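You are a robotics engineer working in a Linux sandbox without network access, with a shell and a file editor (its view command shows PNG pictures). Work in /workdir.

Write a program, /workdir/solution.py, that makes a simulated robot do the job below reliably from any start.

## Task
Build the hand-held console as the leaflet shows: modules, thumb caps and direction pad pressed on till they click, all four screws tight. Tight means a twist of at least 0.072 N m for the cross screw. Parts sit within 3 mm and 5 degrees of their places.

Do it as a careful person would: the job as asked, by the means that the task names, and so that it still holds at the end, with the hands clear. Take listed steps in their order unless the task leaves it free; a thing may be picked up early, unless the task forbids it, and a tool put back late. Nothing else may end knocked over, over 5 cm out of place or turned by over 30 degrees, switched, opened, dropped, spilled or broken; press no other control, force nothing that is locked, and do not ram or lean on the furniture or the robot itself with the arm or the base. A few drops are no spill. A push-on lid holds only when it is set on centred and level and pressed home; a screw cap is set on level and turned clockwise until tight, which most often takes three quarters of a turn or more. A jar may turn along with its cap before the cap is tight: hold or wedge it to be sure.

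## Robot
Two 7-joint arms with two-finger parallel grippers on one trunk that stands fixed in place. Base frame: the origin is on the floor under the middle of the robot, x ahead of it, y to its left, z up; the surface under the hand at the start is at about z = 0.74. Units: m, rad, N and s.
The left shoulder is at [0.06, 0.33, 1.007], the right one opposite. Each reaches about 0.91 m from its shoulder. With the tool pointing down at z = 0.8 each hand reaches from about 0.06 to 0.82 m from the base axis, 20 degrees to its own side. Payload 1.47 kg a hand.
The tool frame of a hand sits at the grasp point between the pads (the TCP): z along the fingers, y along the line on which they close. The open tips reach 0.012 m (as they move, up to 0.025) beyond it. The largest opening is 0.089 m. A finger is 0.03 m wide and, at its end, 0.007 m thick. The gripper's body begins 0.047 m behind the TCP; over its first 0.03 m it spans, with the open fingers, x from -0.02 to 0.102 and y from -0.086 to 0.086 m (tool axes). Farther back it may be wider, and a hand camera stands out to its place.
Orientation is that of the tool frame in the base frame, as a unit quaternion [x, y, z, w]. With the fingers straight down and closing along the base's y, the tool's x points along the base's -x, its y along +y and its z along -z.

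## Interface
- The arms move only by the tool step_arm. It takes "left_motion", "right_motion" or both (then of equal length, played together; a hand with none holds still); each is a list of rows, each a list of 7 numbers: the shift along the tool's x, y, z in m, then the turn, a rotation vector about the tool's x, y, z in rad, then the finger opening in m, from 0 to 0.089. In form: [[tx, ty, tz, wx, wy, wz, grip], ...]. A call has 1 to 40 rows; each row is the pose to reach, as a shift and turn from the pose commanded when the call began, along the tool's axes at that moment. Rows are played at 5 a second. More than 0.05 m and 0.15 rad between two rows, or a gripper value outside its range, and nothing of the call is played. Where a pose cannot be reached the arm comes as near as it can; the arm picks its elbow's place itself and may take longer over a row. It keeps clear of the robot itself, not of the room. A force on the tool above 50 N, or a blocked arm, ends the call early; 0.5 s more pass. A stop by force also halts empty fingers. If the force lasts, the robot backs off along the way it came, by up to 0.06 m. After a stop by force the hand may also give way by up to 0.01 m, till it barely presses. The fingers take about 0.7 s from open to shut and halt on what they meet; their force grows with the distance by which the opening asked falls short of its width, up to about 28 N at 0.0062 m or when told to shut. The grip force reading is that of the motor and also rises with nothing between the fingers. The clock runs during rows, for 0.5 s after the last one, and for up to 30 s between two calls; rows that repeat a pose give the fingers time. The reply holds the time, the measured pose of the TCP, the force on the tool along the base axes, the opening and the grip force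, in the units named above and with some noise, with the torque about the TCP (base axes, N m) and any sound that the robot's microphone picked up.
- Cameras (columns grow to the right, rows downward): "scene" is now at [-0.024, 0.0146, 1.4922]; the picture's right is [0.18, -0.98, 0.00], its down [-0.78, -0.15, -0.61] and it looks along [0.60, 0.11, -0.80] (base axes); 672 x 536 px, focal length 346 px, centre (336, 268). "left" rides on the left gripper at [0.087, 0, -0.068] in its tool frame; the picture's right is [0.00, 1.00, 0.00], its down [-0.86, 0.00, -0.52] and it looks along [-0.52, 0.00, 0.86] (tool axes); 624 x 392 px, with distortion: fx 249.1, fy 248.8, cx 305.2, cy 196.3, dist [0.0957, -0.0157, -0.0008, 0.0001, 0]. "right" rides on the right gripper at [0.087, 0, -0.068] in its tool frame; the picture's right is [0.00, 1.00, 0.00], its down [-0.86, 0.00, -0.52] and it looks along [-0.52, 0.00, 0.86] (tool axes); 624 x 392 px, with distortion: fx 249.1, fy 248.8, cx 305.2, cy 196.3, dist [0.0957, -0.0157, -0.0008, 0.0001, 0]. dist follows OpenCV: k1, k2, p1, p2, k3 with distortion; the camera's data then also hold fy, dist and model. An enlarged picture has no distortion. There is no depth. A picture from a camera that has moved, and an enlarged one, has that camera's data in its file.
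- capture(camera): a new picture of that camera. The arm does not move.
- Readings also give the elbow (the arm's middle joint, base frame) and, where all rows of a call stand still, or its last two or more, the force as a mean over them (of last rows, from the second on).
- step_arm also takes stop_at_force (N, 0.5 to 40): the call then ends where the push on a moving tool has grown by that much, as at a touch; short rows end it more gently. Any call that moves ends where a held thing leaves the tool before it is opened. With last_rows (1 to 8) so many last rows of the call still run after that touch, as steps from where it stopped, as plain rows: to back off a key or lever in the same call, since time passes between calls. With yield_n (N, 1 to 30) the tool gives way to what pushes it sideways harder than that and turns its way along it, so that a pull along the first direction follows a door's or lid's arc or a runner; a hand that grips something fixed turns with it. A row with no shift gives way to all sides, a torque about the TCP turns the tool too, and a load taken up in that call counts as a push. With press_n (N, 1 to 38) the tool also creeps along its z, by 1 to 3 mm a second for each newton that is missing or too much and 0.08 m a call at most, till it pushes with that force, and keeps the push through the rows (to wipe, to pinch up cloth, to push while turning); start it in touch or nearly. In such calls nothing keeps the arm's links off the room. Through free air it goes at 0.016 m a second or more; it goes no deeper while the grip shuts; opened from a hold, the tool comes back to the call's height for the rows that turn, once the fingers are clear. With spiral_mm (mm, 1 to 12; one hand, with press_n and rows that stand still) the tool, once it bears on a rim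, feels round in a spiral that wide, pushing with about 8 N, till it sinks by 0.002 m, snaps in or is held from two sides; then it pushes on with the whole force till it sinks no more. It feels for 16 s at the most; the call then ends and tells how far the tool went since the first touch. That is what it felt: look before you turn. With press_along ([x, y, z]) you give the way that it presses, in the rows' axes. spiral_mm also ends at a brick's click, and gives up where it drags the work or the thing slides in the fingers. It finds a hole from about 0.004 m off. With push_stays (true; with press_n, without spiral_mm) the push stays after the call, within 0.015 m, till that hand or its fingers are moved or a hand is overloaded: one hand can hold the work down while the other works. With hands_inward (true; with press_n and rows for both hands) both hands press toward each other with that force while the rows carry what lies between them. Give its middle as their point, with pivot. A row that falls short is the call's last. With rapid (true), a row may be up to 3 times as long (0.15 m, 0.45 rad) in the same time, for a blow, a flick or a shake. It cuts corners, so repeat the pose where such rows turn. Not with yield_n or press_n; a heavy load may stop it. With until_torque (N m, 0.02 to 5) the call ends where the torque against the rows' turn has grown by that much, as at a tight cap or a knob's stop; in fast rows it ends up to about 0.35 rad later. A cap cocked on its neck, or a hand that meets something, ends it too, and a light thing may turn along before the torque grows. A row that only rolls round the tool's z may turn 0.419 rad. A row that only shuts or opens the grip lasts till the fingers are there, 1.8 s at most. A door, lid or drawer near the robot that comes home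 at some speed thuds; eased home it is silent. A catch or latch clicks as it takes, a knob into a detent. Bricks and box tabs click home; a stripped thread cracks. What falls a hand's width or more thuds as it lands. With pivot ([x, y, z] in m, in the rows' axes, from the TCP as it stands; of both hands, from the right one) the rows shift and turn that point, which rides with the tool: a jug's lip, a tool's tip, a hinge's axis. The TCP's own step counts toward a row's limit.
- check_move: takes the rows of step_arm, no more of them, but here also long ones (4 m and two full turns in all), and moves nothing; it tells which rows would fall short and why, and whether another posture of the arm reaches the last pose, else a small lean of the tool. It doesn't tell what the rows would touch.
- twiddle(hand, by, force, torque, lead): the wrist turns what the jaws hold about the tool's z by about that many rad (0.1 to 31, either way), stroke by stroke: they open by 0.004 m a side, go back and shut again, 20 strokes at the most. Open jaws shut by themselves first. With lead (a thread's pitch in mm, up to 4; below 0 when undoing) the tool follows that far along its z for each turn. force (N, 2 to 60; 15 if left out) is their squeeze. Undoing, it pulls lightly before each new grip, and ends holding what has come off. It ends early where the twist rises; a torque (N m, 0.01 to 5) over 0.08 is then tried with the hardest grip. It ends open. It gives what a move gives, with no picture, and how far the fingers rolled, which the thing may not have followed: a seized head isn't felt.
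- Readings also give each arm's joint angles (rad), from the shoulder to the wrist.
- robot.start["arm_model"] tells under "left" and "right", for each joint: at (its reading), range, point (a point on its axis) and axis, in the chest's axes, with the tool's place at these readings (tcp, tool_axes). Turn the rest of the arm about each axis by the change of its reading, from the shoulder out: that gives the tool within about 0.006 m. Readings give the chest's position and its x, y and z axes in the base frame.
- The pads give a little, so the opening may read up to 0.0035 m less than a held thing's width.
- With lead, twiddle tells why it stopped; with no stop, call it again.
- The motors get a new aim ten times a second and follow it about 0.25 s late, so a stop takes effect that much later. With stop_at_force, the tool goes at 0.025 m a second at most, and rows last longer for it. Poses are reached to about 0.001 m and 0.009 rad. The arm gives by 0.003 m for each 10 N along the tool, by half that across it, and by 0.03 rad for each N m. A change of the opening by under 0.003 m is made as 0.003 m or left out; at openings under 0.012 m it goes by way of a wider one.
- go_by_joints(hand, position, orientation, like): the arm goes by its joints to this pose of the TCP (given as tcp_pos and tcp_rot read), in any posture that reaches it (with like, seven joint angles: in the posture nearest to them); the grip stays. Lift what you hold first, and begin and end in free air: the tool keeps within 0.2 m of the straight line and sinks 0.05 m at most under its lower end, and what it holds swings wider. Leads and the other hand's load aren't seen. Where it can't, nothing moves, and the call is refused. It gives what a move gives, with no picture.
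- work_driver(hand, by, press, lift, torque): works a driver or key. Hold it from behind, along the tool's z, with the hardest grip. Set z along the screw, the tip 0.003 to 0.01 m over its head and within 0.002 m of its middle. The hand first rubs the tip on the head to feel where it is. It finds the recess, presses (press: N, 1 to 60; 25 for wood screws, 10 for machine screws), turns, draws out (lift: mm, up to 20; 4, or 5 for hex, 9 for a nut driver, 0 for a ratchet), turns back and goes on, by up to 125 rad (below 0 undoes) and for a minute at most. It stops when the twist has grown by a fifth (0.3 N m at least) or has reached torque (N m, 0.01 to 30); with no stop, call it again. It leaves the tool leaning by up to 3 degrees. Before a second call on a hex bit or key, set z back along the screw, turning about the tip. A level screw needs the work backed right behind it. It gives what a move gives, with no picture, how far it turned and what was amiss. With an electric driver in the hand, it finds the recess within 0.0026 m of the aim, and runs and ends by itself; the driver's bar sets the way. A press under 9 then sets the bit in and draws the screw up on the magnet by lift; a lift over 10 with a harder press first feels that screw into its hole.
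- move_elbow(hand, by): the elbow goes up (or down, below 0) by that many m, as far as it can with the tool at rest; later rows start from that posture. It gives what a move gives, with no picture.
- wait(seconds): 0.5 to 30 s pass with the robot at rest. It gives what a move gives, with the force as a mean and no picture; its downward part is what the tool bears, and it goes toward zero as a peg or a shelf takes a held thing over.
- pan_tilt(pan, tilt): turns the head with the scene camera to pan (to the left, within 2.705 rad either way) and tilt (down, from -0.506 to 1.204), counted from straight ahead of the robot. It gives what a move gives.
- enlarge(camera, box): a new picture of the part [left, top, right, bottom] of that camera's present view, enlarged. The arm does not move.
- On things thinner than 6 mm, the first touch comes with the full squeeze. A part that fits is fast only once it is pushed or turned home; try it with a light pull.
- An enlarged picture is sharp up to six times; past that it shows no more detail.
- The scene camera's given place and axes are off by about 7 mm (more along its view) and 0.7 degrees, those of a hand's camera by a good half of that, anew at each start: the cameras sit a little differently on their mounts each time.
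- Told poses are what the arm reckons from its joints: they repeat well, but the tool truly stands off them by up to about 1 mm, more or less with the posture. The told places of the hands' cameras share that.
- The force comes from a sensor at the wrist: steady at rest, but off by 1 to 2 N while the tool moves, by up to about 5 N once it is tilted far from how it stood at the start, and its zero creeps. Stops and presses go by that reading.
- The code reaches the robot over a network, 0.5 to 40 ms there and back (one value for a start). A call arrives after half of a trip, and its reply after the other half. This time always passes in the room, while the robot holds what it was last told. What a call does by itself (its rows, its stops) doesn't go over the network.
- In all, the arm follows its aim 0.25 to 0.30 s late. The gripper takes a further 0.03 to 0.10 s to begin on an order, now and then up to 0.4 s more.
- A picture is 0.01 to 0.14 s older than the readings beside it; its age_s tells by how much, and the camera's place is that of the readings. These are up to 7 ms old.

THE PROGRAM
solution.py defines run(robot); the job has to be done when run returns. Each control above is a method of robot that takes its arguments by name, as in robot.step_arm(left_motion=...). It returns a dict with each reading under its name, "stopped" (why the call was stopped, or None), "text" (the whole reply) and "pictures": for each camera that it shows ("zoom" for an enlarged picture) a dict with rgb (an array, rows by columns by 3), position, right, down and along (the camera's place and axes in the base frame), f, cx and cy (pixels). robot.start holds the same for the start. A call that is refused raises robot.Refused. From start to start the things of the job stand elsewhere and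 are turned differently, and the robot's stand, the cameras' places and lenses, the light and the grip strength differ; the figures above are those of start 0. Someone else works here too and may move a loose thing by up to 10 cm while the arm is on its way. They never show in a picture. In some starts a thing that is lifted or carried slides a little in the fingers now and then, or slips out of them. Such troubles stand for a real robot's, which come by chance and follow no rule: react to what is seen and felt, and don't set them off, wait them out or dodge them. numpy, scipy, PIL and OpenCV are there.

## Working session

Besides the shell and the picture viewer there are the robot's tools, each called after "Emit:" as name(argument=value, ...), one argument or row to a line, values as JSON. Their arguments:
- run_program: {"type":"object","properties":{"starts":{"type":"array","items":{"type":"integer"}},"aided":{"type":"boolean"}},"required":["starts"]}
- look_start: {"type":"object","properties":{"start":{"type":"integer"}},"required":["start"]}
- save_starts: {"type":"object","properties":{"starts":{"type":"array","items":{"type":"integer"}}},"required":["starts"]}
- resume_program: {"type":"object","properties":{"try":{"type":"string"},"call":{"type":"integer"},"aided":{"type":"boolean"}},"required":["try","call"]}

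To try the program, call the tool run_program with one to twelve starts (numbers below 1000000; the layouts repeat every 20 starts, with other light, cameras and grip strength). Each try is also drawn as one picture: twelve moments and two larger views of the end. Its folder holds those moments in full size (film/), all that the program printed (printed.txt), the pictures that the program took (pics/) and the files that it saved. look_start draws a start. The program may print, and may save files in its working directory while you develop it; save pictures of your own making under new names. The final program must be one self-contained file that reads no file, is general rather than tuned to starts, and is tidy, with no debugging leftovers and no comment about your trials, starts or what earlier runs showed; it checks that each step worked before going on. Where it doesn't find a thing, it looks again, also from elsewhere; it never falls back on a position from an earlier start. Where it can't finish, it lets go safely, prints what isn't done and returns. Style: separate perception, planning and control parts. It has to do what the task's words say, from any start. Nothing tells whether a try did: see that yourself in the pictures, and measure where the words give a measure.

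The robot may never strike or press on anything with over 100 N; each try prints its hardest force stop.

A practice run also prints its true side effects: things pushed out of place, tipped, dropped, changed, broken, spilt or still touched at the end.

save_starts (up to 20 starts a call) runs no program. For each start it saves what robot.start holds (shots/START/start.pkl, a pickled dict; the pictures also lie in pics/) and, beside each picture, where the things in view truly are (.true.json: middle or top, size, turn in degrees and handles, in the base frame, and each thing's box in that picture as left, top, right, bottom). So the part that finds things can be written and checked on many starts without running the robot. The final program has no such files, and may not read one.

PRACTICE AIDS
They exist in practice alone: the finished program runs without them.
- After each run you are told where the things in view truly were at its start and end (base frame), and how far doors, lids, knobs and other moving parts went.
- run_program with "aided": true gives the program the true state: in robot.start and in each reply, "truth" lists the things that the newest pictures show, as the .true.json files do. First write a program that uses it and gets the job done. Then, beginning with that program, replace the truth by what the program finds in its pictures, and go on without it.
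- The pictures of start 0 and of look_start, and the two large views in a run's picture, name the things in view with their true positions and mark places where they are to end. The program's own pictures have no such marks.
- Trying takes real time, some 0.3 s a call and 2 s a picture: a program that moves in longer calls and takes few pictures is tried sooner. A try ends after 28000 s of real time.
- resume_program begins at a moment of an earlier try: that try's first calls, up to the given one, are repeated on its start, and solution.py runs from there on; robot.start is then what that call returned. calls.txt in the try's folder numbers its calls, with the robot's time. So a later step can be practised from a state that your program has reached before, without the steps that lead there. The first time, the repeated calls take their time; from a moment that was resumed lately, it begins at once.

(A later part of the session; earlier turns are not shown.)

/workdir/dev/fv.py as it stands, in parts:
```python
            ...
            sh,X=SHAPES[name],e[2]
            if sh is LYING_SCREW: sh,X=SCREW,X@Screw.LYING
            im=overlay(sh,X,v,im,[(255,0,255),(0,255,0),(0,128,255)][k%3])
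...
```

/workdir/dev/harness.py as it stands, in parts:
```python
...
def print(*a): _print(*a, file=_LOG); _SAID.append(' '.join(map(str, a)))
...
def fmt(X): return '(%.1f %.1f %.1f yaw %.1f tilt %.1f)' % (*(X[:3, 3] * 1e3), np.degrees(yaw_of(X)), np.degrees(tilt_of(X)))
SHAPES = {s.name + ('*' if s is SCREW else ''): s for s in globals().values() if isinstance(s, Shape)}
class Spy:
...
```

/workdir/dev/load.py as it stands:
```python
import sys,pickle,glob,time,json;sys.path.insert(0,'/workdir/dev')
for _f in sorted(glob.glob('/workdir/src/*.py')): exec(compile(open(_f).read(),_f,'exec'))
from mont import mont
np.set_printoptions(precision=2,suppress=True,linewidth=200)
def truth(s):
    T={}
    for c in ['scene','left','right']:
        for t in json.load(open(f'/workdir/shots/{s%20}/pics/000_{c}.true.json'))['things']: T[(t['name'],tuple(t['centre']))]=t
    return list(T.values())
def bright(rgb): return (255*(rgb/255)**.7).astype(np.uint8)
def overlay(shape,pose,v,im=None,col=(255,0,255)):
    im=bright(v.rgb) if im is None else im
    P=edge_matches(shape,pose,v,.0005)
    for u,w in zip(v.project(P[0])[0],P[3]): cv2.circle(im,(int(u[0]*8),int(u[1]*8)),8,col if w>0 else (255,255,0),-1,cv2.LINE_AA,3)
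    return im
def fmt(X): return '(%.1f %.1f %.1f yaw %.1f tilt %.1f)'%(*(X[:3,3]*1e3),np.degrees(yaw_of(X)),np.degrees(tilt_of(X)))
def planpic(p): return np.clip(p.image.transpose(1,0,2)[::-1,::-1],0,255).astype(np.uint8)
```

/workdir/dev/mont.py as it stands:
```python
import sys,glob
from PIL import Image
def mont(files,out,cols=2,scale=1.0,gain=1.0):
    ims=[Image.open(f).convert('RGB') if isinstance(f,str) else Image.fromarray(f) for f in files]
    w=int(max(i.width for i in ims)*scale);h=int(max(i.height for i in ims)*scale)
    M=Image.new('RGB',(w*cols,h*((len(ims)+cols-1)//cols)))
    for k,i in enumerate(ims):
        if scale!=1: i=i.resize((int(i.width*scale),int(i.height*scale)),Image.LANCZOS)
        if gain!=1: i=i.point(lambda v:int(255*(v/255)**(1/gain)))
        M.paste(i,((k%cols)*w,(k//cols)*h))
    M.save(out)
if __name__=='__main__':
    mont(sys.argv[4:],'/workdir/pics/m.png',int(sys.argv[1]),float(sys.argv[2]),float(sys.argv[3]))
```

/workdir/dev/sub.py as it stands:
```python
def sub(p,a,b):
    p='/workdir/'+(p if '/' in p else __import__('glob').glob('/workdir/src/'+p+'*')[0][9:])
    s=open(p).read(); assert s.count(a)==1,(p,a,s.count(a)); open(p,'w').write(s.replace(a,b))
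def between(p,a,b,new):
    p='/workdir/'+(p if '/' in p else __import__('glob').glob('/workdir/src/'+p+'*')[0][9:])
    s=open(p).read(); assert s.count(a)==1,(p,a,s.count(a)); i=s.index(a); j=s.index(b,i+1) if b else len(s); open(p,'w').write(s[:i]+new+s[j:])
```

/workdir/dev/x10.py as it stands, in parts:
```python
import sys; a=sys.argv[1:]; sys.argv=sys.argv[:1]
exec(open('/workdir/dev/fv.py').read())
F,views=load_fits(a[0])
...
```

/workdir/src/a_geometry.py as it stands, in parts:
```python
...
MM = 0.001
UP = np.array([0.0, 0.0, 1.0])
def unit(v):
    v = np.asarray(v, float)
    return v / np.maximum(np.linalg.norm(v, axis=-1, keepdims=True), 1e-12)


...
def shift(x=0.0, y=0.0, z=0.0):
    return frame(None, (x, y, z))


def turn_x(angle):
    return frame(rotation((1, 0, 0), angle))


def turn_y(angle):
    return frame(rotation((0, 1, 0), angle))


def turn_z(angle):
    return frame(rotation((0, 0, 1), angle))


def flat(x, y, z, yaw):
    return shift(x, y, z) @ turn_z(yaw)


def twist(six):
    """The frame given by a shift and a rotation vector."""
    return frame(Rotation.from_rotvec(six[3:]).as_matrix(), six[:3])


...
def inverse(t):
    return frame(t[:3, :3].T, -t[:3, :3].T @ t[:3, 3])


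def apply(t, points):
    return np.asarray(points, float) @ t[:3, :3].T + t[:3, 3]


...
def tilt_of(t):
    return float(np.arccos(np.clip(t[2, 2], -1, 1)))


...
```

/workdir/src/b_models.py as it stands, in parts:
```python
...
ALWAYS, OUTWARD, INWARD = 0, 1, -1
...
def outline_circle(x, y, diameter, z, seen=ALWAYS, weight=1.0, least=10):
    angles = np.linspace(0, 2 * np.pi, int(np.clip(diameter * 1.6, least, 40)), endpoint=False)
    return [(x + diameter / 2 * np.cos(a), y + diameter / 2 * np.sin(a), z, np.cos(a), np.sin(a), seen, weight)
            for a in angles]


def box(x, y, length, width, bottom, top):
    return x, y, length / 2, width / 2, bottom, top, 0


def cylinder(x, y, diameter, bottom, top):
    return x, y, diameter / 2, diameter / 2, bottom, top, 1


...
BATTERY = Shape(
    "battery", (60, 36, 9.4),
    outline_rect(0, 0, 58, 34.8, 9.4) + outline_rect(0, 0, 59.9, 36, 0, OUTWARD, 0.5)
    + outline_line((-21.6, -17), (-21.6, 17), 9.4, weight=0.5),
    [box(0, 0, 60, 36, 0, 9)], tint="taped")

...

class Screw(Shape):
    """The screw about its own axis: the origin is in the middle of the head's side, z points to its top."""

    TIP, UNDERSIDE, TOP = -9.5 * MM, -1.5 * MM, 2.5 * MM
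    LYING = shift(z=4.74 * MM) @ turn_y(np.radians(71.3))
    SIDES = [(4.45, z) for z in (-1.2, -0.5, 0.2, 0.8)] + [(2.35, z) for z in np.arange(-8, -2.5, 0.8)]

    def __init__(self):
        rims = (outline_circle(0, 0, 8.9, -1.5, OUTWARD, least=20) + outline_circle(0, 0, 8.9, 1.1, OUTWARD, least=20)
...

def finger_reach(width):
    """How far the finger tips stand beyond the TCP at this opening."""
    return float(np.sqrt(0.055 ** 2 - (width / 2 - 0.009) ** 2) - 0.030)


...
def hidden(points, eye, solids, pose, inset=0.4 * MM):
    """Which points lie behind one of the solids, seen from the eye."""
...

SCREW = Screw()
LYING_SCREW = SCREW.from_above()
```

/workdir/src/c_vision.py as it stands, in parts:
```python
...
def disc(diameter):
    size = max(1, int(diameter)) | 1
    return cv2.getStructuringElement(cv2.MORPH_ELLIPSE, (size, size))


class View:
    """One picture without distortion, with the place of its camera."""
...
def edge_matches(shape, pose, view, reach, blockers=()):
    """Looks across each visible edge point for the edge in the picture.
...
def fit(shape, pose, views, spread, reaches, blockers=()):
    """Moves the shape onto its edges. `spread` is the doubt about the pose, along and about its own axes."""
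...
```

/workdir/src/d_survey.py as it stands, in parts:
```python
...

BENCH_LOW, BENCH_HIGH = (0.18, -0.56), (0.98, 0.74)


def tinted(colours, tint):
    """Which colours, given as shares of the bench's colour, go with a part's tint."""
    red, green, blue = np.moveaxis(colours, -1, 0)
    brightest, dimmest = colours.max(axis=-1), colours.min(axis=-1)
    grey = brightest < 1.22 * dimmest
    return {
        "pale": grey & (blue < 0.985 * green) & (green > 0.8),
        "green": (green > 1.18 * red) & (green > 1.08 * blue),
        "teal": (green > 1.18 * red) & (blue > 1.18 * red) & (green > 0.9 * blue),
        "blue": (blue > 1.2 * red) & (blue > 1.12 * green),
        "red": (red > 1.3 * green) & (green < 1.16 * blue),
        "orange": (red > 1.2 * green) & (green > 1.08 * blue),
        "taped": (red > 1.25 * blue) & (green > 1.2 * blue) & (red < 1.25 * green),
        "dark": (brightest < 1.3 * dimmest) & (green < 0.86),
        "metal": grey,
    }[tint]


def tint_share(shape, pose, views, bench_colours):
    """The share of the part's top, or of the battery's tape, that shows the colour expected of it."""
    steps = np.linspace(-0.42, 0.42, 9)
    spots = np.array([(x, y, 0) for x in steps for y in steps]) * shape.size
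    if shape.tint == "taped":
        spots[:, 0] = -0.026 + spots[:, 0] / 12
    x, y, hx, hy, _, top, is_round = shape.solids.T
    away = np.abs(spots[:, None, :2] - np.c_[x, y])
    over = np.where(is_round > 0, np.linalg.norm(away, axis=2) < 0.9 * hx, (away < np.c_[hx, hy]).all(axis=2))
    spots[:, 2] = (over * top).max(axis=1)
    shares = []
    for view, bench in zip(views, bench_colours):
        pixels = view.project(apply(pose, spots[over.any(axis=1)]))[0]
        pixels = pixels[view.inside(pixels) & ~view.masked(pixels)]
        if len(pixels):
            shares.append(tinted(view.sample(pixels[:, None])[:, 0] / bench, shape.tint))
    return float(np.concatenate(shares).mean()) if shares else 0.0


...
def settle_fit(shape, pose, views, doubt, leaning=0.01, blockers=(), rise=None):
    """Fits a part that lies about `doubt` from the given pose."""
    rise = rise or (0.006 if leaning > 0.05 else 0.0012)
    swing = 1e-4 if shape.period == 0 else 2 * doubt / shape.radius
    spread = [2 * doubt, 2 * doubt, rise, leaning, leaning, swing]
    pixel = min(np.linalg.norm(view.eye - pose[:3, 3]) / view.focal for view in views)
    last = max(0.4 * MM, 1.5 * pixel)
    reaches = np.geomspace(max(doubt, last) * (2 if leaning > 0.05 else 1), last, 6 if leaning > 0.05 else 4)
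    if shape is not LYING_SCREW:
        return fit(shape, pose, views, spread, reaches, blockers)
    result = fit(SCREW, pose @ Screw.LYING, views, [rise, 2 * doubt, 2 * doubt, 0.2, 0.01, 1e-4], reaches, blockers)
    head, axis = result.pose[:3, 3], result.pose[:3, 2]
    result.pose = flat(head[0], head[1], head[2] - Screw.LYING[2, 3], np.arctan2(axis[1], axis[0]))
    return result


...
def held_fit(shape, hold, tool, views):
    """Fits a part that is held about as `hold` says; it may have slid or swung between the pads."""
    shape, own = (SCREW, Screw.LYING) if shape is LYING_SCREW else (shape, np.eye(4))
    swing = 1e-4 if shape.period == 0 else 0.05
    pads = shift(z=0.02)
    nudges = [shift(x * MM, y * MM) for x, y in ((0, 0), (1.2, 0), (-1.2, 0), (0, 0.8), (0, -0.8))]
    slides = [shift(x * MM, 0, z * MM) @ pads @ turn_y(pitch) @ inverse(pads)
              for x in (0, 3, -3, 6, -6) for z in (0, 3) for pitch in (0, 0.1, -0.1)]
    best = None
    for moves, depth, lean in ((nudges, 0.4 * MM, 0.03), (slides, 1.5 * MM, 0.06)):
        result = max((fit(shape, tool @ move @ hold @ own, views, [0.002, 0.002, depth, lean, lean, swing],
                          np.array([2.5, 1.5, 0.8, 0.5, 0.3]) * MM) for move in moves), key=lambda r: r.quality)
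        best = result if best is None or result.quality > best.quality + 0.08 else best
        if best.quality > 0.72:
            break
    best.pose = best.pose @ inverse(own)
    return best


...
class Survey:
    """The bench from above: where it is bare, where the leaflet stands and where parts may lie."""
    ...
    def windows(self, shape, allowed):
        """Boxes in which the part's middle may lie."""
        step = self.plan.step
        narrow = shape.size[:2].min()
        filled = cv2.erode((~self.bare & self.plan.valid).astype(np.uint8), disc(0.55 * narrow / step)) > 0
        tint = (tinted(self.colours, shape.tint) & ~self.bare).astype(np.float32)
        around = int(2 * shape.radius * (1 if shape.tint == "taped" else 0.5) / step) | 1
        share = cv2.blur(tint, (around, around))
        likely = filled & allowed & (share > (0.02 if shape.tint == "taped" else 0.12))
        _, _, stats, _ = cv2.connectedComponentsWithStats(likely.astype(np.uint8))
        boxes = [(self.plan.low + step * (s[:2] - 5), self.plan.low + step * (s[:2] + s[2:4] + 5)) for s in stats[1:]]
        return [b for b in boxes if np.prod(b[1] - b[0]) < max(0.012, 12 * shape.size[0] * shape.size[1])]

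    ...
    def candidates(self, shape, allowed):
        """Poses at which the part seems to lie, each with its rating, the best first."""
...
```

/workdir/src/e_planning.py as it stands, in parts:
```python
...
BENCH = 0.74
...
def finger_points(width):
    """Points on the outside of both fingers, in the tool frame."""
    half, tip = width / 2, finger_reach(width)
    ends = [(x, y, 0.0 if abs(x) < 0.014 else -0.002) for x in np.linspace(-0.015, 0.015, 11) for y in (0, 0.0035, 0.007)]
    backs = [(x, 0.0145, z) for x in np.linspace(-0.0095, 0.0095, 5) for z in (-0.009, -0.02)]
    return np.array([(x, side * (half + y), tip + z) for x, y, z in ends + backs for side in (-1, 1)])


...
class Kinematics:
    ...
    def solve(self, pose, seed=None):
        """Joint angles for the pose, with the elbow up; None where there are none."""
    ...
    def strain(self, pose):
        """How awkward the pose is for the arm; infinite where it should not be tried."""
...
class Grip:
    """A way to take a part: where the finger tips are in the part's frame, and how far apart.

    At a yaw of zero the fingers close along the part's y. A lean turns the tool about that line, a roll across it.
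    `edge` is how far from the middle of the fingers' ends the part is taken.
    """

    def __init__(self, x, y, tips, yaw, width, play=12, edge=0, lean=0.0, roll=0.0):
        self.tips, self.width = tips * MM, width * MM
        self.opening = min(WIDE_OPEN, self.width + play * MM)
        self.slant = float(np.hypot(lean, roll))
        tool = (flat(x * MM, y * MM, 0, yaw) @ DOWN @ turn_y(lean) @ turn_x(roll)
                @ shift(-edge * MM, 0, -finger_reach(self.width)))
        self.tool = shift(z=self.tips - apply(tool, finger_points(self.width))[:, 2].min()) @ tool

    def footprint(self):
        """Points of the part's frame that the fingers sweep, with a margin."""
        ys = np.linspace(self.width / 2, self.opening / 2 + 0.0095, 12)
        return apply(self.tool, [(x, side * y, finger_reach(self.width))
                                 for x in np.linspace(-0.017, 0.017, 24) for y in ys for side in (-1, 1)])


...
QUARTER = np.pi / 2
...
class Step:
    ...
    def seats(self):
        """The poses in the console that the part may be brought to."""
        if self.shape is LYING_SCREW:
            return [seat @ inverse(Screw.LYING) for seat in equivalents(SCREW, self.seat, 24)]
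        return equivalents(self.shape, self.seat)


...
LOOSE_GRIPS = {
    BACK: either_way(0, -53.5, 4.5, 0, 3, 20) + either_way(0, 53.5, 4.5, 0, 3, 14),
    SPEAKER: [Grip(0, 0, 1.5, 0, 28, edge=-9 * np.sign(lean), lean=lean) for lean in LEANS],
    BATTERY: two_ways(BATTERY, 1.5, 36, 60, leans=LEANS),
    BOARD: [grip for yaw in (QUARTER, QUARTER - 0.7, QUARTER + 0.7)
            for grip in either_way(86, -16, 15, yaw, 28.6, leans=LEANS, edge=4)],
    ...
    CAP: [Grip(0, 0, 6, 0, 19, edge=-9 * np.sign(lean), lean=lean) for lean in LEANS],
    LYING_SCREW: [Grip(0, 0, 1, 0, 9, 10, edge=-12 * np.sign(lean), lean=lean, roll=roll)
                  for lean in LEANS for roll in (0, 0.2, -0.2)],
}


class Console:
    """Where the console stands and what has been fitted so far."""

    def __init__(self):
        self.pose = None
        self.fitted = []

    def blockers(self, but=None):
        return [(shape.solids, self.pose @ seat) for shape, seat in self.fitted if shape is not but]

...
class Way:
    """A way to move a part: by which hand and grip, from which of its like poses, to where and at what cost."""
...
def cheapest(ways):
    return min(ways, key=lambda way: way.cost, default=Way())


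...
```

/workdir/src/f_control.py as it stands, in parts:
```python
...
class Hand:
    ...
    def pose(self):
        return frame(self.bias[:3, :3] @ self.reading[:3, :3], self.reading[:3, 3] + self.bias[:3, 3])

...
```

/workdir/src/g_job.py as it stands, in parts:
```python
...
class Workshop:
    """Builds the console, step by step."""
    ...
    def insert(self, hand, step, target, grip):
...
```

View /workdir/pics/m.png

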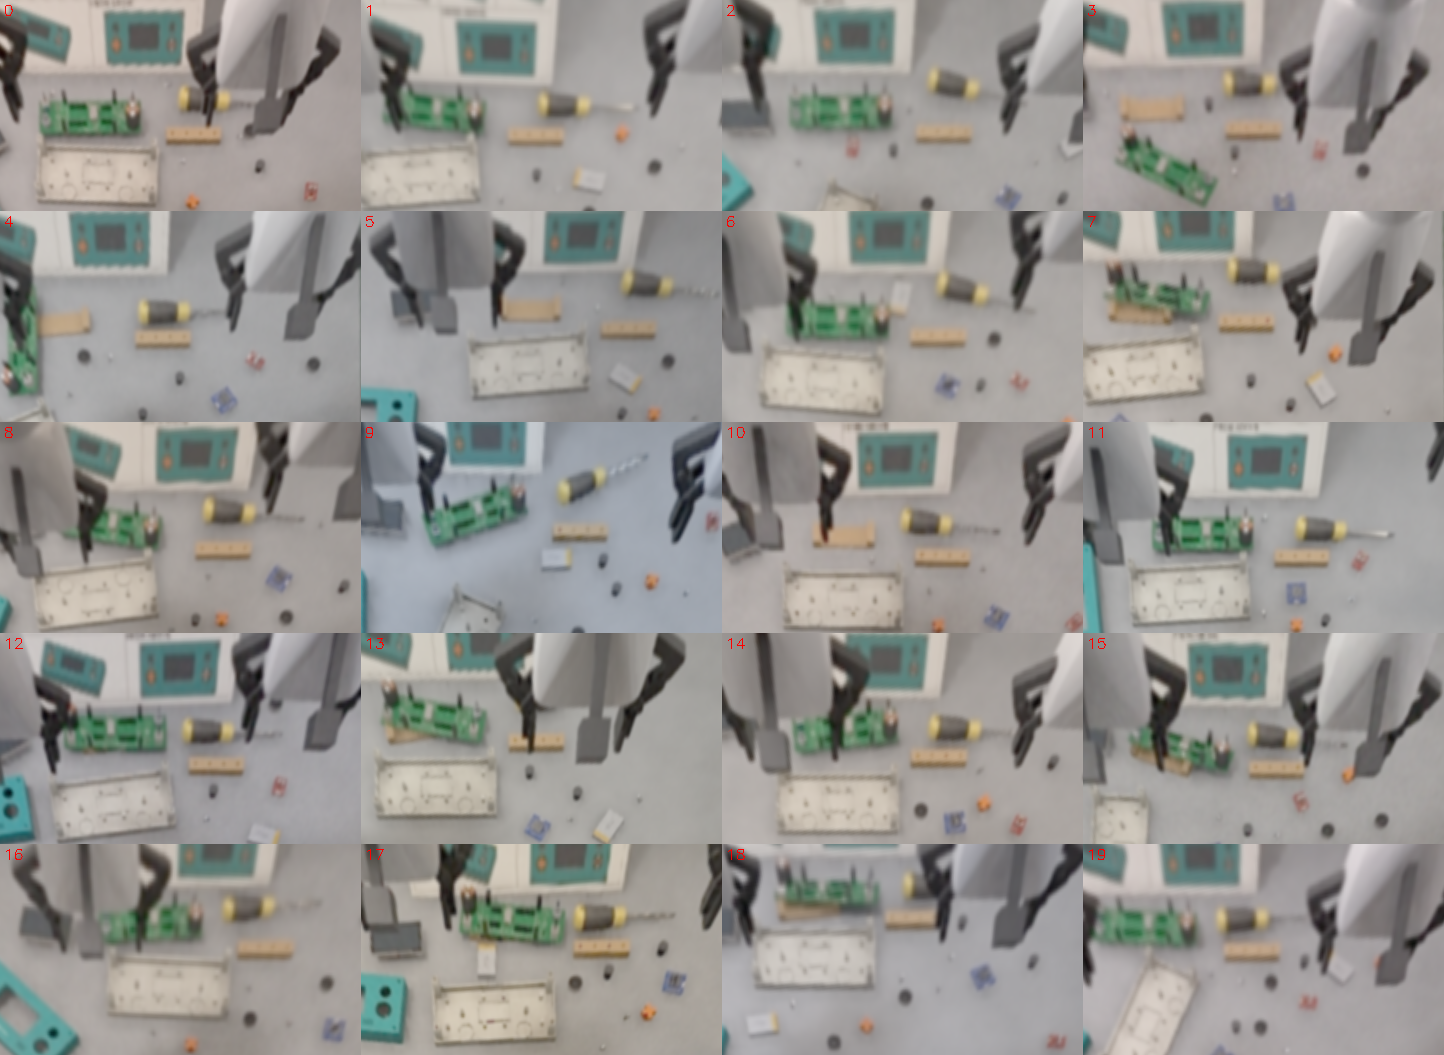

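```bash
cd /workdir; cat > /tmp/e.py <<'E'
import sys; sys.path.insert(0,'dev')
from sub import *
between('b_','class Screw(Shape):','def finger_reach','''class Turned(Shape):
    """A round thing about its own z. Its flanks, given as heights and radii, show as outlines from any side."""

    def __init__(self, name, size, rims, flanks, spacing, solids):
        super().__init__(name, size, rims, solids, period=0)
        self.flanks = np.array([(z, r0 + (z - z0) * (r1 - r0) / (z1 - z0), (r1 - r0) / (z1 - z0))
                                for flank in flanks for (z0, r0), (z1, r1) in zip(flank, flank[1:])
                                for z in np.arange(z0 + min(spacing, z1 - z0) / 2, z1, spacing)]) * [MM, MM, 1]
        self.weights = np.r_[self.weights, np.ones(2 * len(self.flanks))]

    def edges(self, pose, eye):
        points, tangents, visible = super().edges(pose, eye)
        x, y, z = apply(inverse(pose), eye)
        heights, radii, slopes = np.tile(self.flanks, (2, 1)).T
        grazing = (radii + slopes * (z - heights)) / max(np.hypot(x, y), 1e-6)
        angles = np.arctan2(y, x) + np.repeat((-1, 1), len(self.flanks)) * np.arccos(np.clip(grazing, -1, 1))
        outward = np.c_[np.cos(angles), np.sin(angles), np.zeros(len(angles))]
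        return (np.r_[points, apply(pose, outward * radii[:, None] + heights[:, None] * UP)],
                np.r_[tangents, unit(UP + slopes[:, None] * outward) @ pose[:3, :3].T],
                np.r_[visible, np.abs(grazing) < 0.95])


class Lying(Shape):
    """A round thing at rest on the bench, seen from above: a level shape whose x runs from its tip to its back."""

    def __init__(self, turned, own, size, solids, tint, marks=()):
        points, tangents, visible = turned.edges(own, UP)
        visible &= ~hidden(points, UP, turned.solids, own)
        rows = [(*point / MM, *unit(np.cross(tangent, UP))[:2], ALWAYS, 1)
                for point, tangent in zip(points[visible], tangents[visible])]
        rows += [(*apply(own, np.array(mark) * MM) / MM, 1, 0, ALWAYS, 1) for mark in marks]
        super().__init__(turned.name, size, rows, solids, tint=tint)
        self.turned, self.own = turned, own


''')
between('b_','SCREW = Screw()',None,'''SCREW_TIP, SCREW_TOP = -9.5 * MM, 2.5 * MM
SCREW = Turned(
    "screw", (9, 9, 12),
    outline_circle(0, 0, 8.9, -1.5, OUTWARD, least=20) + outline_circle(0, 0, 8.9, 1.1, OUTWARD, least=20)
    + outline_circle(0, 0, 7.35, 2.5, weight=0.5, least=20) + outline_circle(0, 0, 5.7, 2.5, weight=0.5, least=20)
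    + outline_circle(0, 0, 3.4, -9.5, OUTWARD, 0.7),
    [[(-8.4, 2.35), (-2.8, 2.35)], [(-1.55, 4.45), (1.2, 4.45)]], 0.75, [cylinder(0, 0, 8.6, -1.5, 2.2)])
LYING_SCREW = Lying(SCREW, shift(z=4.74 * MM) @ turn_y(np.radians(71.3)), (20, 9, 9), [box(-3.5, 0, 13, 9, 0, 9)],
                    "metal", [(-1.9, y, z) for y in (-1, 1) for z in np.arange(-8, -3, 0.7)])

DRIVER_TIP = -102 * MM
DRIVER = Turned(
    "screwdriver", (33, 33, 204),
    outline_circle(0, 0, 6, -87.5, OUTWARD, 2, least=16) + outline_circle(0, 0, 24.4, 22, OUTWARD)
    + outline_circle(0, 0, 32, 85, OUTWARD),
    [[(-102, 0.8), (-100.5, 1.8), (-99, 2.7), (-88, 2.9)], [(-87, 3), (-6, 3)],
     [(-2, 9), (0, 11.5), (4, 13), (9, 12.8), (15, 12.1), (22, 12.3), (30, 13.6), (40, 15.2), (50, 16), (85, 16.2),
      (92, 15), (96, 13), (99, 10.5), (101, 7), (102, 3)]], 2.5,
    [cylinder(0, 0, 5.6, -98, 0), cylinder(0, 0, 23.6, 1, 36), cylinder(0, 0, 29.5, 38, 91)])
LYING_DRIVER = Lying(DRIVER, shift(z=12 * MM) @ turn_y(np.radians(86)), (204, 33, 32),
                     [box(-52, 0, 100, 6, 0, 14), box(50, 0, 104, 32, 0, 31)], "yellow")
''')
sub('d_','''    if shape is not LYING_SCREW:
        return fit(shape, pose, views, spread, reaches, blockers)
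    result = fit(SCREW, pose @ Screw.LYING, views, [rise, 2 * doubt, 2 * doubt, 0.2, 0.01, 1e-4], reaches, blockers)
    head, axis = result.pose[:3, 3], result.pose[:3, 2]
    result.pose = flat(head[0], head[1], head[2] - Screw.LYING[2, 3], np.arctan2(axis[1], axis[0]))
''','''    if not isinstance(shape, Lying):
        return fit(shape, pose, views, spread, reaches, blockers)
    spread = [rise, 2 * doubt, 2 * doubt, min(swing, 0.2), 0.01, 1e-4]
    result = fit(shape.turned, pose @ shape.own, views, spread, reaches, blockers)
    middle, axis = result.pose[:3, 3], result.pose[:3, 2]
    result.pose = flat(middle[0], middle[1], middle[2] - shape.own[2, 3], np.arctan2(axis[1], axis[0]))
''')
sub('d_','(SCREW, Screw.LYING) if shape is LYING_SCREW else','(shape.turned, shape.own) if isinstance(shape, Lying) else')
sub('e_','inverse(Screw.LYING)','inverse(LYING_SCREW.own)')
sub('dev/harness.py',"'*' if s is SCREW","'*' if isinstance(s, Turned)")
sub('dev/fv.py',"'*' if s is SCREW","'*' if isinstance(s, Turned)")
sub('dev/fv.py',"if sh is LYING_SCREW: sh,X=SCREW,X@Screw.LYING","if isinstance(sh,Lying): sh,X=sh.turned,X@sh.own")
E
python3 /tmp/e.py; cat > /tmp/a.py <<'E'
exec(open('/workdir/dev/load.py').read())
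D=pickle.load(open('/workdir/runs/027_start0/driver.pkl','rb'))
V=[View(p,m) for p,m in D]
X=flat(.719,-.1555,.74,np.radians(89))@LYING_DRIVER.own
r=fit(DRIVER,X,V,[.005,.005,.005,.1,.1,1e-4],np.array([4,3,2,1.5,1,.6])*MM)
print(r.quality,r.pose[:3,3]*1e3,r.pose[:3,2],np.degrees(tilt_of(r.pose)),apply(r.pose,(0,0,DRIVER_TIP))*1e3)
mont([overlay(DRIVER,r.pose,v) for v in V[:6]],'/workdir/pics/m.png',2,1.1)
E
python3 /tmp/a.py
```

```text
0.6105035130319925 [ 718.52 -154.44  751.05] [0.02 1.   0.07] 86.02831188255442 [ 716.51 -256.18  743.99]
```

View /workdir/pics/m.png

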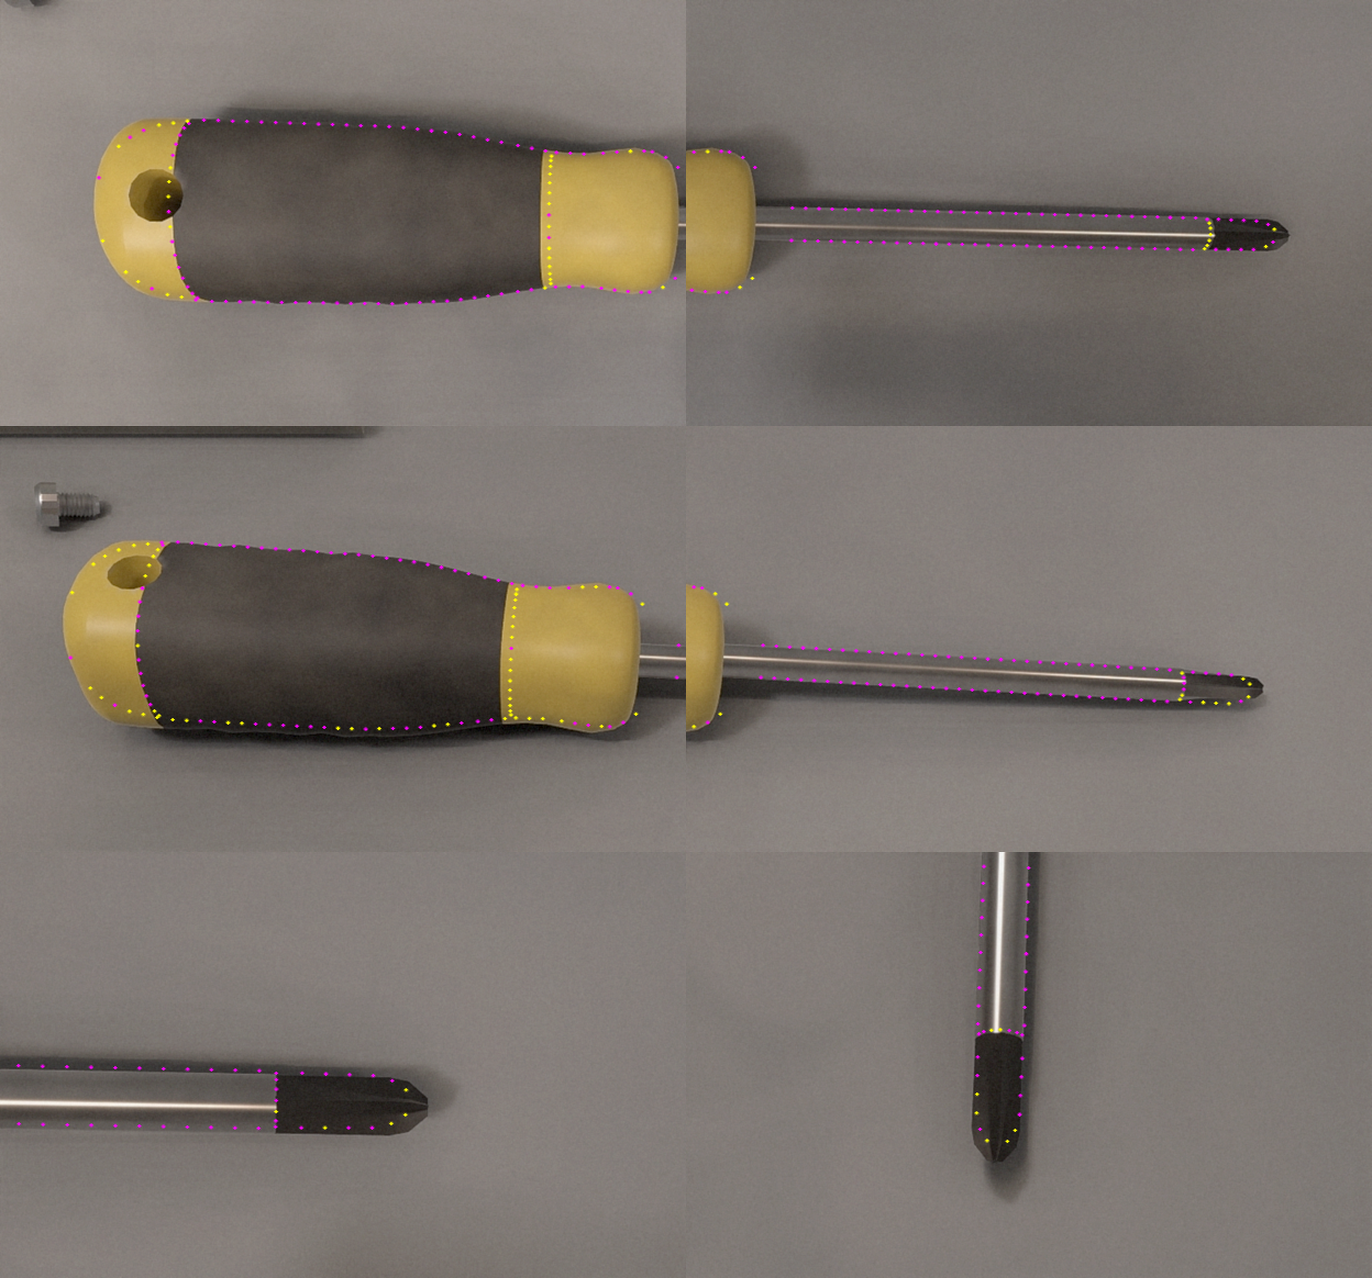

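```bash
cd /workdir; cat > /tmp/a.py <<'E'
exec(open('/workdir/dev/load.py').read())
D=pickle.load(open('/workdir/runs/027_start0/driver.pkl','rb'))
V=[View(p,m) for p,m in D]
X=flat(.7185,-.1544,.739,np.radians(89))@LYING_DRIVER.own
Z=[[-103,-101.5,-99,-88],[-87,-6],[0,1.5,4.5,9,15,23,30,40,50,70,86,92,96,99,101]]
p0=np.array([.8,2,3,3.1, 3.1,3.1, 9,11.5,13,12.8,12.1,12.3,13.6,15.2,16,16,16.2,15.7,14,11,7, -87.7,23.3,85.3])
def make(p):
    k=0;F=[]
    for z in Z: F.append(list(zip(z,p[k:k+len(z)])));k+=len(z)
    return Turned('d',(33,33,204),outline_circle(0,0,6.2,p[k],OUTWARD,2,least=16)+outline_circle(0,0,24.4,p[k+1],OUTWARD)+outline_circle(0,0,32,p[k+2],OUTWARD),F,1.25,[cylinder(0,0,5.6,-98,0),cylinder(0,0,23,2,36),cylinder(0,0,29,38,91)])
def matched(S,X,v,reach):
    P,T,vis=S.edges(X,v.eye);m=edge_matches(S,X,v,reach)
    idx=[int(np.argmin(np.linalg.norm(P-q,axis=1))) for q in m[0]]
    return np.array(idx,int),m
p=p0.copy()
for reach in (2,1.5,1.2,1,.8,.6,.6):
    S=make(p);M=[matched(S,X,v,reach*MM) for v in V]
    def res(u):
        S2=make(p+u[6:]);X2=X@twist(np.r_[u[:5]*MM,0]);o=[]
        for v,(idx,m) in zip(V,M):
            P=S2.edges(X2,v.eye)[0][idx];o.append((m[2]-((P-m[0])*m[1]).sum(1))*1e3*np.sqrt(m[3]))
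        return np.r_[np.concatenate(o),0.25*(p+u[6:]-p0),u[5],3*(p+u[6:]-p0)[21]]
    u=least_squares(res,np.zeros(6+len(p)),loss='cauchy',f_scale=reach/4).x;p+=u[6:];X=X@twist(np.r_[u[:5]*MM,0])
print(p,X[:3,3]*1e3,np.degrees(tilt_of(X)))
S=make(p);print(fit(S,X,V,[.005,.005,.005,.1,.1,1e-4],np.array([.6])*MM).quality)
mont([overlay(S,X,v) for v in V[:6]],'/workdir/pics/m.png',2,.9)
E
python3 /tmp/a.py
```

```text
[  1.31   2.49   2.67   2.78   3.09   3.07  10.77  12.27  13.6   13.73  12.78  12.97  14.33  16.24  16.88  17.08  17.28  17.17  16.26  13.33   9.27 -87.7   23.4   85.72] [ 718.86 -154.21  750.  ] 87.21722069308451
0.7883919240473272
```

View /workdir/pics/m.png

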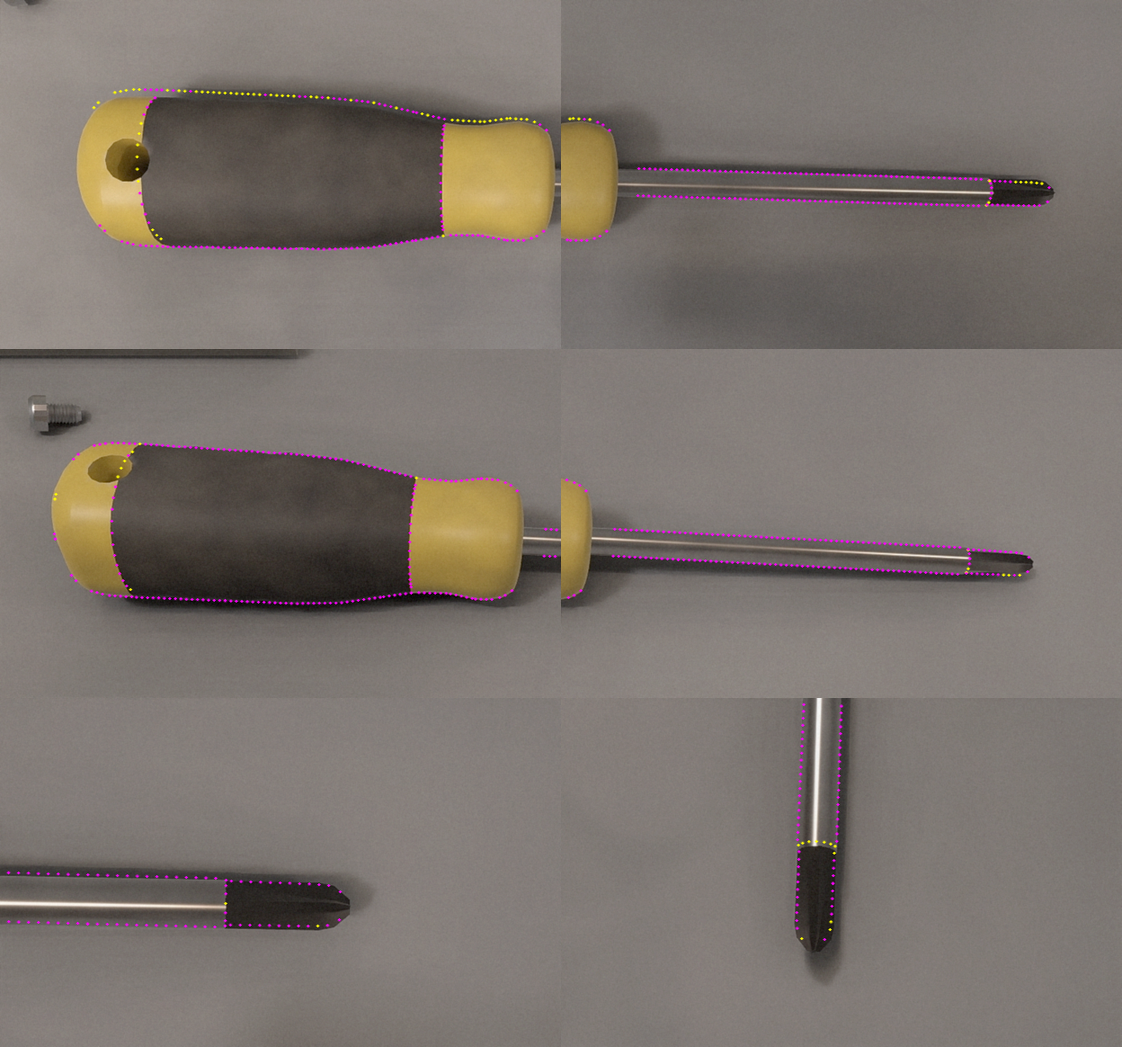

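```bash
cd /workdir; cat > /tmp/e.py <<'E'
import sys; sys.path.insert(0,'dev')
from sub import *
between('b_','DRIVER_TIP =',None,'''DRIVER_TIP = -103.3 * MM
DRIVER = Turned(
    "screwdriver", (33, 33, 205),
    outline_circle(0, 0, 6, -87.7, OUTWARD, 2, least=16) + outline_circle(0, 0, 24.6, 23.4, OUTWARD)
    + outline_circle(0, 0, 32, 85.7, OUTWARD),
    [[(-103, 1.2), (-101.5, 2.4), (-99, 2.9), (-88, 2.9)], [(-87, 3), (-6, 3)],
     [(0, 10), (1.5, 11.8), (4.5, 13), (9, 13.1), (15, 12.3), (23, 12.5), (30, 13.8), (40, 15.5), (50, 16.2), (86, 16.5),
      (92, 16.2), (96, 15), (99, 12.3), (101, 8.5)]], 2.5,
    [cylinder(0, 0, 5.6, -98, 0), cylinder(0, 0, 23.6, 2, 36), cylinder(0, 0, 29.5, 38, 93)])
LYING_DRIVER = Lying(DRIVER, shift(z=11.3 * MM) @ turn_y(np.radians(86.3)), (205, 33, 32),
                     [box(-52, 0, 100, 6, 0, 14), box(50, 0, 104, 32, 0, 31)], "yellow")
''')
sub('d_','''        "taped": (red''','''        "yellow": (red''')
sub('d_','''    if shape.tint == "taped":
        spots[:, 0] = -0.026 + spots[:, 0] / 12
''','''    if shape in BANDS:
        spots[:, 0] = BANDS[shape] + 0.005 * spots[:, 0] / shape.size[0]
''')
sub('d_',"or of the battery's tape,","or of its coloured band,")
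sub('d_','BENCH_LOW, BENCH_HIGH = (0.18, -0.56), (0.98, 0.74)\n','BENCH_LOW, BENCH_HIGH = (0.18, -0.56), (0.98, 0.74)\nBANDS = {BATTERY: -26 * MM, LYING_DRIVER: 12 * MM}\n')
sub('d_','(1 if shape.tint == "taped" else 0.5)','(1 if shape in BANDS else 0.5)')
sub('d_','(0.02 if shape.tint == "taped" else 0.12)','(0.02 if shape in BANDS else 0.12)')
sub('b_','tint="taped"','tint="yellow"')
sub('d_','''        likely = filled & allowed & (share > (0.02 if shape in BANDS else 0.12))
''','''        likely = filled & allowed & (share > (0.02 if shape in BANDS else 0.12))
        if shape is LYING_DRIVER:
            likely = allowed & (cv2.morphologyEx(tint, cv2.MORPH_OPEN, disc(0.013 / step)) > 0)
''')
E
python3 /tmp/e.py; cat > /tmp/a.py <<'E'
exec(open('/workdir/dev/load.py').read())
for s in (3,4,5,7,9,10,15,18):
    D=pickle.load(open(f'dev/surveys/{s}.pkl','rb'));V=[View(d) for d in D[1:]]
    S=Survey(V,BENCH);t=time.time()
    al=np.ones(S.bare.shape,bool)
    print(s,len(S.windows(LYING_DRIVER,al)),[('%.2f'%r,fmt(p)) for r,p in S.candidates(LYING_DRIVER,al)],'%.1f'%(time.time()-t))
E
python3 /tmp/a.py
```

```text
3 4 [('0.84', '(748.5 -81.7 740.3 yaw 92.6 tilt 0.0)')] 1.2
4 4 [('0.89', '(718.9 -79.1 740.1 yaw 94.7 tilt 0.0)'), ('0.28', '(687.9 -58.2 740.0 yaw -90.0 tilt 0.0)'), ('0.21', '(698.9 -0.6 739.9 yaw 94.2 tilt 0.0)')] 1.2
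5 4 [('0.53', '(763.8 -318.1 739.9 yaw 84.0 tilt 0.0)'), ('0.38', '(671.9 -167.2 739.6 yaw -88.5 tilt 0.0)'), ('0.32', '(672.8 -182.0 739.9 yaw -88.6 tilt 0.0)'), ('0.22', '(701.7 -78.9 739.7 yaw -94.7 tilt 0.0)')] 1.2
7 4 [('0.87', '(794.7 -88.2 739.6 yaw 88.8 tilt 0.0)'), ('0.29', '(711.0 146.0 739.9 yaw 89.0 tilt 0.0)'), ('0.22', '(815.8 16.0 740.2 yaw -102.9 tilt 0.0)')] 1.4
9 3 [('0.82', '(812.7 -183.1 740.1 yaw 117.6 tilt 0.0)'), ('0.27', '(757.6 -125.4 739.9 yaw 123.3 tilt 0.0)'), ('0.23', '(788.1 -174.0 740.3 yaw 120.8 tilt 0.0)'), ('0.22', '(730.0 -94.4 741.3 yaw -85.1 tilt 0.0)')] 0.9
10 4 [('0.78', '(712.3 -155.1 739.6 yaw 86.8 tilt 0.0)'), ('0.24', '(671.6 14.9 740.0 yaw -94.2 tilt 0.0)')] 1.3
15 5 [('0.82', '(707.0 -127.5 739.4 yaw 87.4 tilt 0.0)'), ('0.32', '(647.1 108.8 740.2 yaw -109.8 tilt 0.0)'), ('0.23', '(679.6 -53.2 739.8 yaw 100.0 tilt 0.0)')] 1.4
18 4 [('0.48', '(826.9 -161.6 739.8 yaw 86.6 tilt 0.0)'), ('0.20', '(780.8 87.4 740.0 yaw 92.9 tilt 0.0)')] 1.2
```

```bash
cd /workdir; cat > /tmp/e.py <<'E'
import sys; sys.path.insert(0,'dev')
from sub import *
sub('e_','''    `edge` is how far from the middle of the fingers' ends the part is taken.
    """

    def __init__(self, x, y, tips, yaw, width, play=12, edge=0, lean=0.0, roll=0.0):''','''    `edge` is how far from the middle of the fingers' ends the part is taken, `axle` the height of a lying round part.
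    """

    def __init__(self, x, y, tips, yaw, width, play=12, edge=0, lean=0.0, roll=0.0, axle=None):''')
sub('e_','''        self.tool = shift(z=self.tips - apply(tool, finger_points(self.width))[:, 2].min()) @ tool
''','''        lack = self.tips - apply(tool, np.r_[finger_points(self.width), finger_points(self.opening)])[:, 2].min()
        aside = 0.0 if axle is None else (axle * MM - lack) * np.tan(roll)
        self.tool = shift(z=lack) @ turn_z(yaw) @ shift(y=-aside) @ turn_z(-yaw) @ tool
''')
sub('e_','''    LYING_SCREW: [Grip(0, 0, 1, 0, 9, 10, edge=-12 * np.sign(lean), lean=lean, roll=roll)
                  for lean in LEANS for roll in (0, 0.2, -0.2)],
}
''','''    LYING_SCREW: [Grip(0, 0, 1, 0, 9, 10, edge=-12 * np.sign(lean), lean=lean, roll=roll)
                  for lean in LEANS for roll in (0, 0.2, -0.2)],
    LYING_DRIVER: [Grip(15, 0, 2 - 3 * abs(roll), yaw, 27, 12 - 10 * abs(roll), roll=roll, axle=12.3)
                   for yaw in (0, np.pi) for roll in (0, 0.15, -0.15, 0.27, -0.27, 0.38, -0.38)],
}
FROM_BEHIND = shift(z=74.5 * MM) @ turn_x(np.pi)
HANDLE_WIDTH = 32 * MM


def spun(pose, toward):
    """The pose turned about its own z until its x points as near as can be along the given direction."""
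    x, y, _ = np.asarray(toward) @ pose[:3, :3]
    return pose @ turn_z(np.arctan2(y, x))
''')
open('src/e_planning.py','a').write('''
    def meeting(self, side_hand, rear_hand, beside):
        """Where the screwdriver is held for the hand that takes it by the neck and the one that takes it from behind."""
        ways = []
        toward = np.sign(rear_hand.arm.shoulder[1])
        for x, y, turn, rise, spin in itertools.product((0.4, 0.48), (-0.07, 0, 0.07), (0, 0.4, -0.4), (0.7, 1.0), (0, 0.5, -0.5)):
            pose = flat(x, y, BENCH + 0.19, toward * QUARTER + turn) @ turn_y(QUARTER - rise) @ turn_z(spin)
            cost = sum(hand.arm.strain(pose @ tool @ shift(z=-back))
                       for hand, tool in ((side_hand, beside), (rear_hand, FROM_BEHIND)) for back in (0, 0.1))
            ways.append(Way(cost + abs(spin) + abs(turn), goal=pose))
        return cheapest(ways).goal
''')
E
python3 /tmp/e.py; cat > /tmp/a.py <<'E'
exec(open('/workdir/dev/load.py').read())
for g in LOOSE_GRIPS[LYING_DRIVER]:
    print(np.round(g.slant,2), apply(inverse(g.tool),(0.015,0,0.0123))*1e3, finger_reach(g.width)*1e3)
st=pickle.load(open('/workdir/shots/0/start.pkl','rb'))
class R: start=st
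shop=Workshop(R); l,r=shop.hands
for p in ((.7485,-.0817,92.6),(.7638,-.318,84),(.7947,-.088,88.8),(.8127,-.183,117.6),(.827,-.1616,86.6),(.72,-.157,89)):
    X=flat(p[0],p[1],.74,np.radians(p[2]))
    print(p,[np.round(r.arm.strain(X@g.tool),1) for g in LOOSE_GRIPS[LYING_DRIVER]])
for g in LOOSE_GRIPS[LYING_DRIVER][::7]:
    D=spun(LYING_DRIVER.own,g.tool[:3,2]); b=inverse(D)@g.tool
    t=time.time();M=shop.planner.meeting(r,l,b); print(time.time()-t,M[:3,3],M[:3,2],M[:3,0],r.arm.solve(M@b),l.arm.solve(M@FROM_BEHIND))
E
python3 /tmp/a.py
```

```text
0.0 [ 0.    0.   14.52] 24.815599969351794
0.15 [ 0.   -2.27 17.49] 24.815599969351794
0.15 [ 0.    2.27 17.49] 24.815599969351794
0.27 [ 0.   -2.65 20.4 ] 24.815599969351794
0.27 [ 0.    2.65 20.4 ] 24.815599969351794
0.38 [ 0.   -2.06 22.65] 24.815599969351794
0.38 [ 0.    2.06 22.65] 24.815599969351794
0.0 [ 0.    0.   14.52] 24.815599969351794
0.15 [ 0.   -2.27 17.49] 24.815599969351794
0.15 [ 0.    2.27 17.49] 24.815599969351794
0.27 [-0.   -2.65 20.4 ] 24.815599969351794
0.27 [ 0.    2.65 20.4 ] 24.815599969351794
0.38 [ 0.   -2.06 22.65] 24.815599969351794
0.38 [ 0.    2.06 22.65] 24.815599969351794
(0.7485, -0.0817, 92.6) [np.float64(inf), np.float64(inf), np.float64(0.2), np.float64(inf), np.float64(0.1), np.float64(inf), np.float64(0.1), np.float64(inf), np.float64(0.3), np.float64(inf), np.float64(0.2), np.float64(inf), np.float64(0.2), np.float64(inf)]
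(0.7638, -0.318, 84) [np.float64(0.5), np.float64(inf), np.float64(0.1), np.float64(inf), np.float64(0.1), np.float64(inf), np.float64(0.1), np.float64(0.5), np.float64(0.2), np.float64(inf), np.float64(0.2), np.float64(inf), np.float64(0.2), np.float64(inf)]
(0.7947, -0.088, 88.8) [np.float64(inf), np.float64(inf), np.float64(inf), np.float64(inf), np.float64(0.8), np.float64(inf), np.float64(0.1), np.float64(inf), np.float64(inf), np.float64(inf), np.float64(0.8), np.float64(inf), np.float64(0.2), np.float64(inf)]
(0.8127, -0.183, 117.6) [np.float64(inf), np.float64(inf), np.float64(inf), np.float64(inf), np.float64(0.2), np.float64(inf), np.float64(0.2), np.float64(inf), np.float64(inf), np.float64(inf), np.float64(0.1), np.float64(inf), np.float64(0.1), np.float64(inf)]
(0.827, -0.1616, 86.6) [np.float64(inf), np.float64(inf), np.float64(inf), np.float64(inf), np.float64(inf), np.float64(inf), np.float64(0.2), np.float64(inf), np.float64(inf), np.float64(inf), np.float64(inf), np.float64(inf), np.float64(0.3), np.float64(inf)]
(0.72, -0.157, 89) [np.float64(0.1), np.float64(inf), np.float64(0.1), np.float64(inf), np.float64(0.1), np.float64(inf), np.float64(0.1), np.float64(0.2), np.float64(0.2), np.float64(inf), np.float64(0.2), np.float64(inf), np.float64(0.2), np.float64(inf)]
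1.0849041938781738 [0.4  0.07 0.93] [0.   0.76 0.64] [ 0.    0.64 -0.76] [ 0.76 -0.01  0.    2.26  0.86  0.6  -1.47] [ 0.13 -0.34  0.    2.54  1.02  1.09  1.13]
1.0652923583984375 [0.48 0.07 0.93] [0.   0.76 0.64] [ 0.    0.64 -0.76] [0.63 0.18 0.   2.02 0.82 0.71 1.63] [ 0.1  -0.07  0.    2.27  1.01  1.11  1.11]
```

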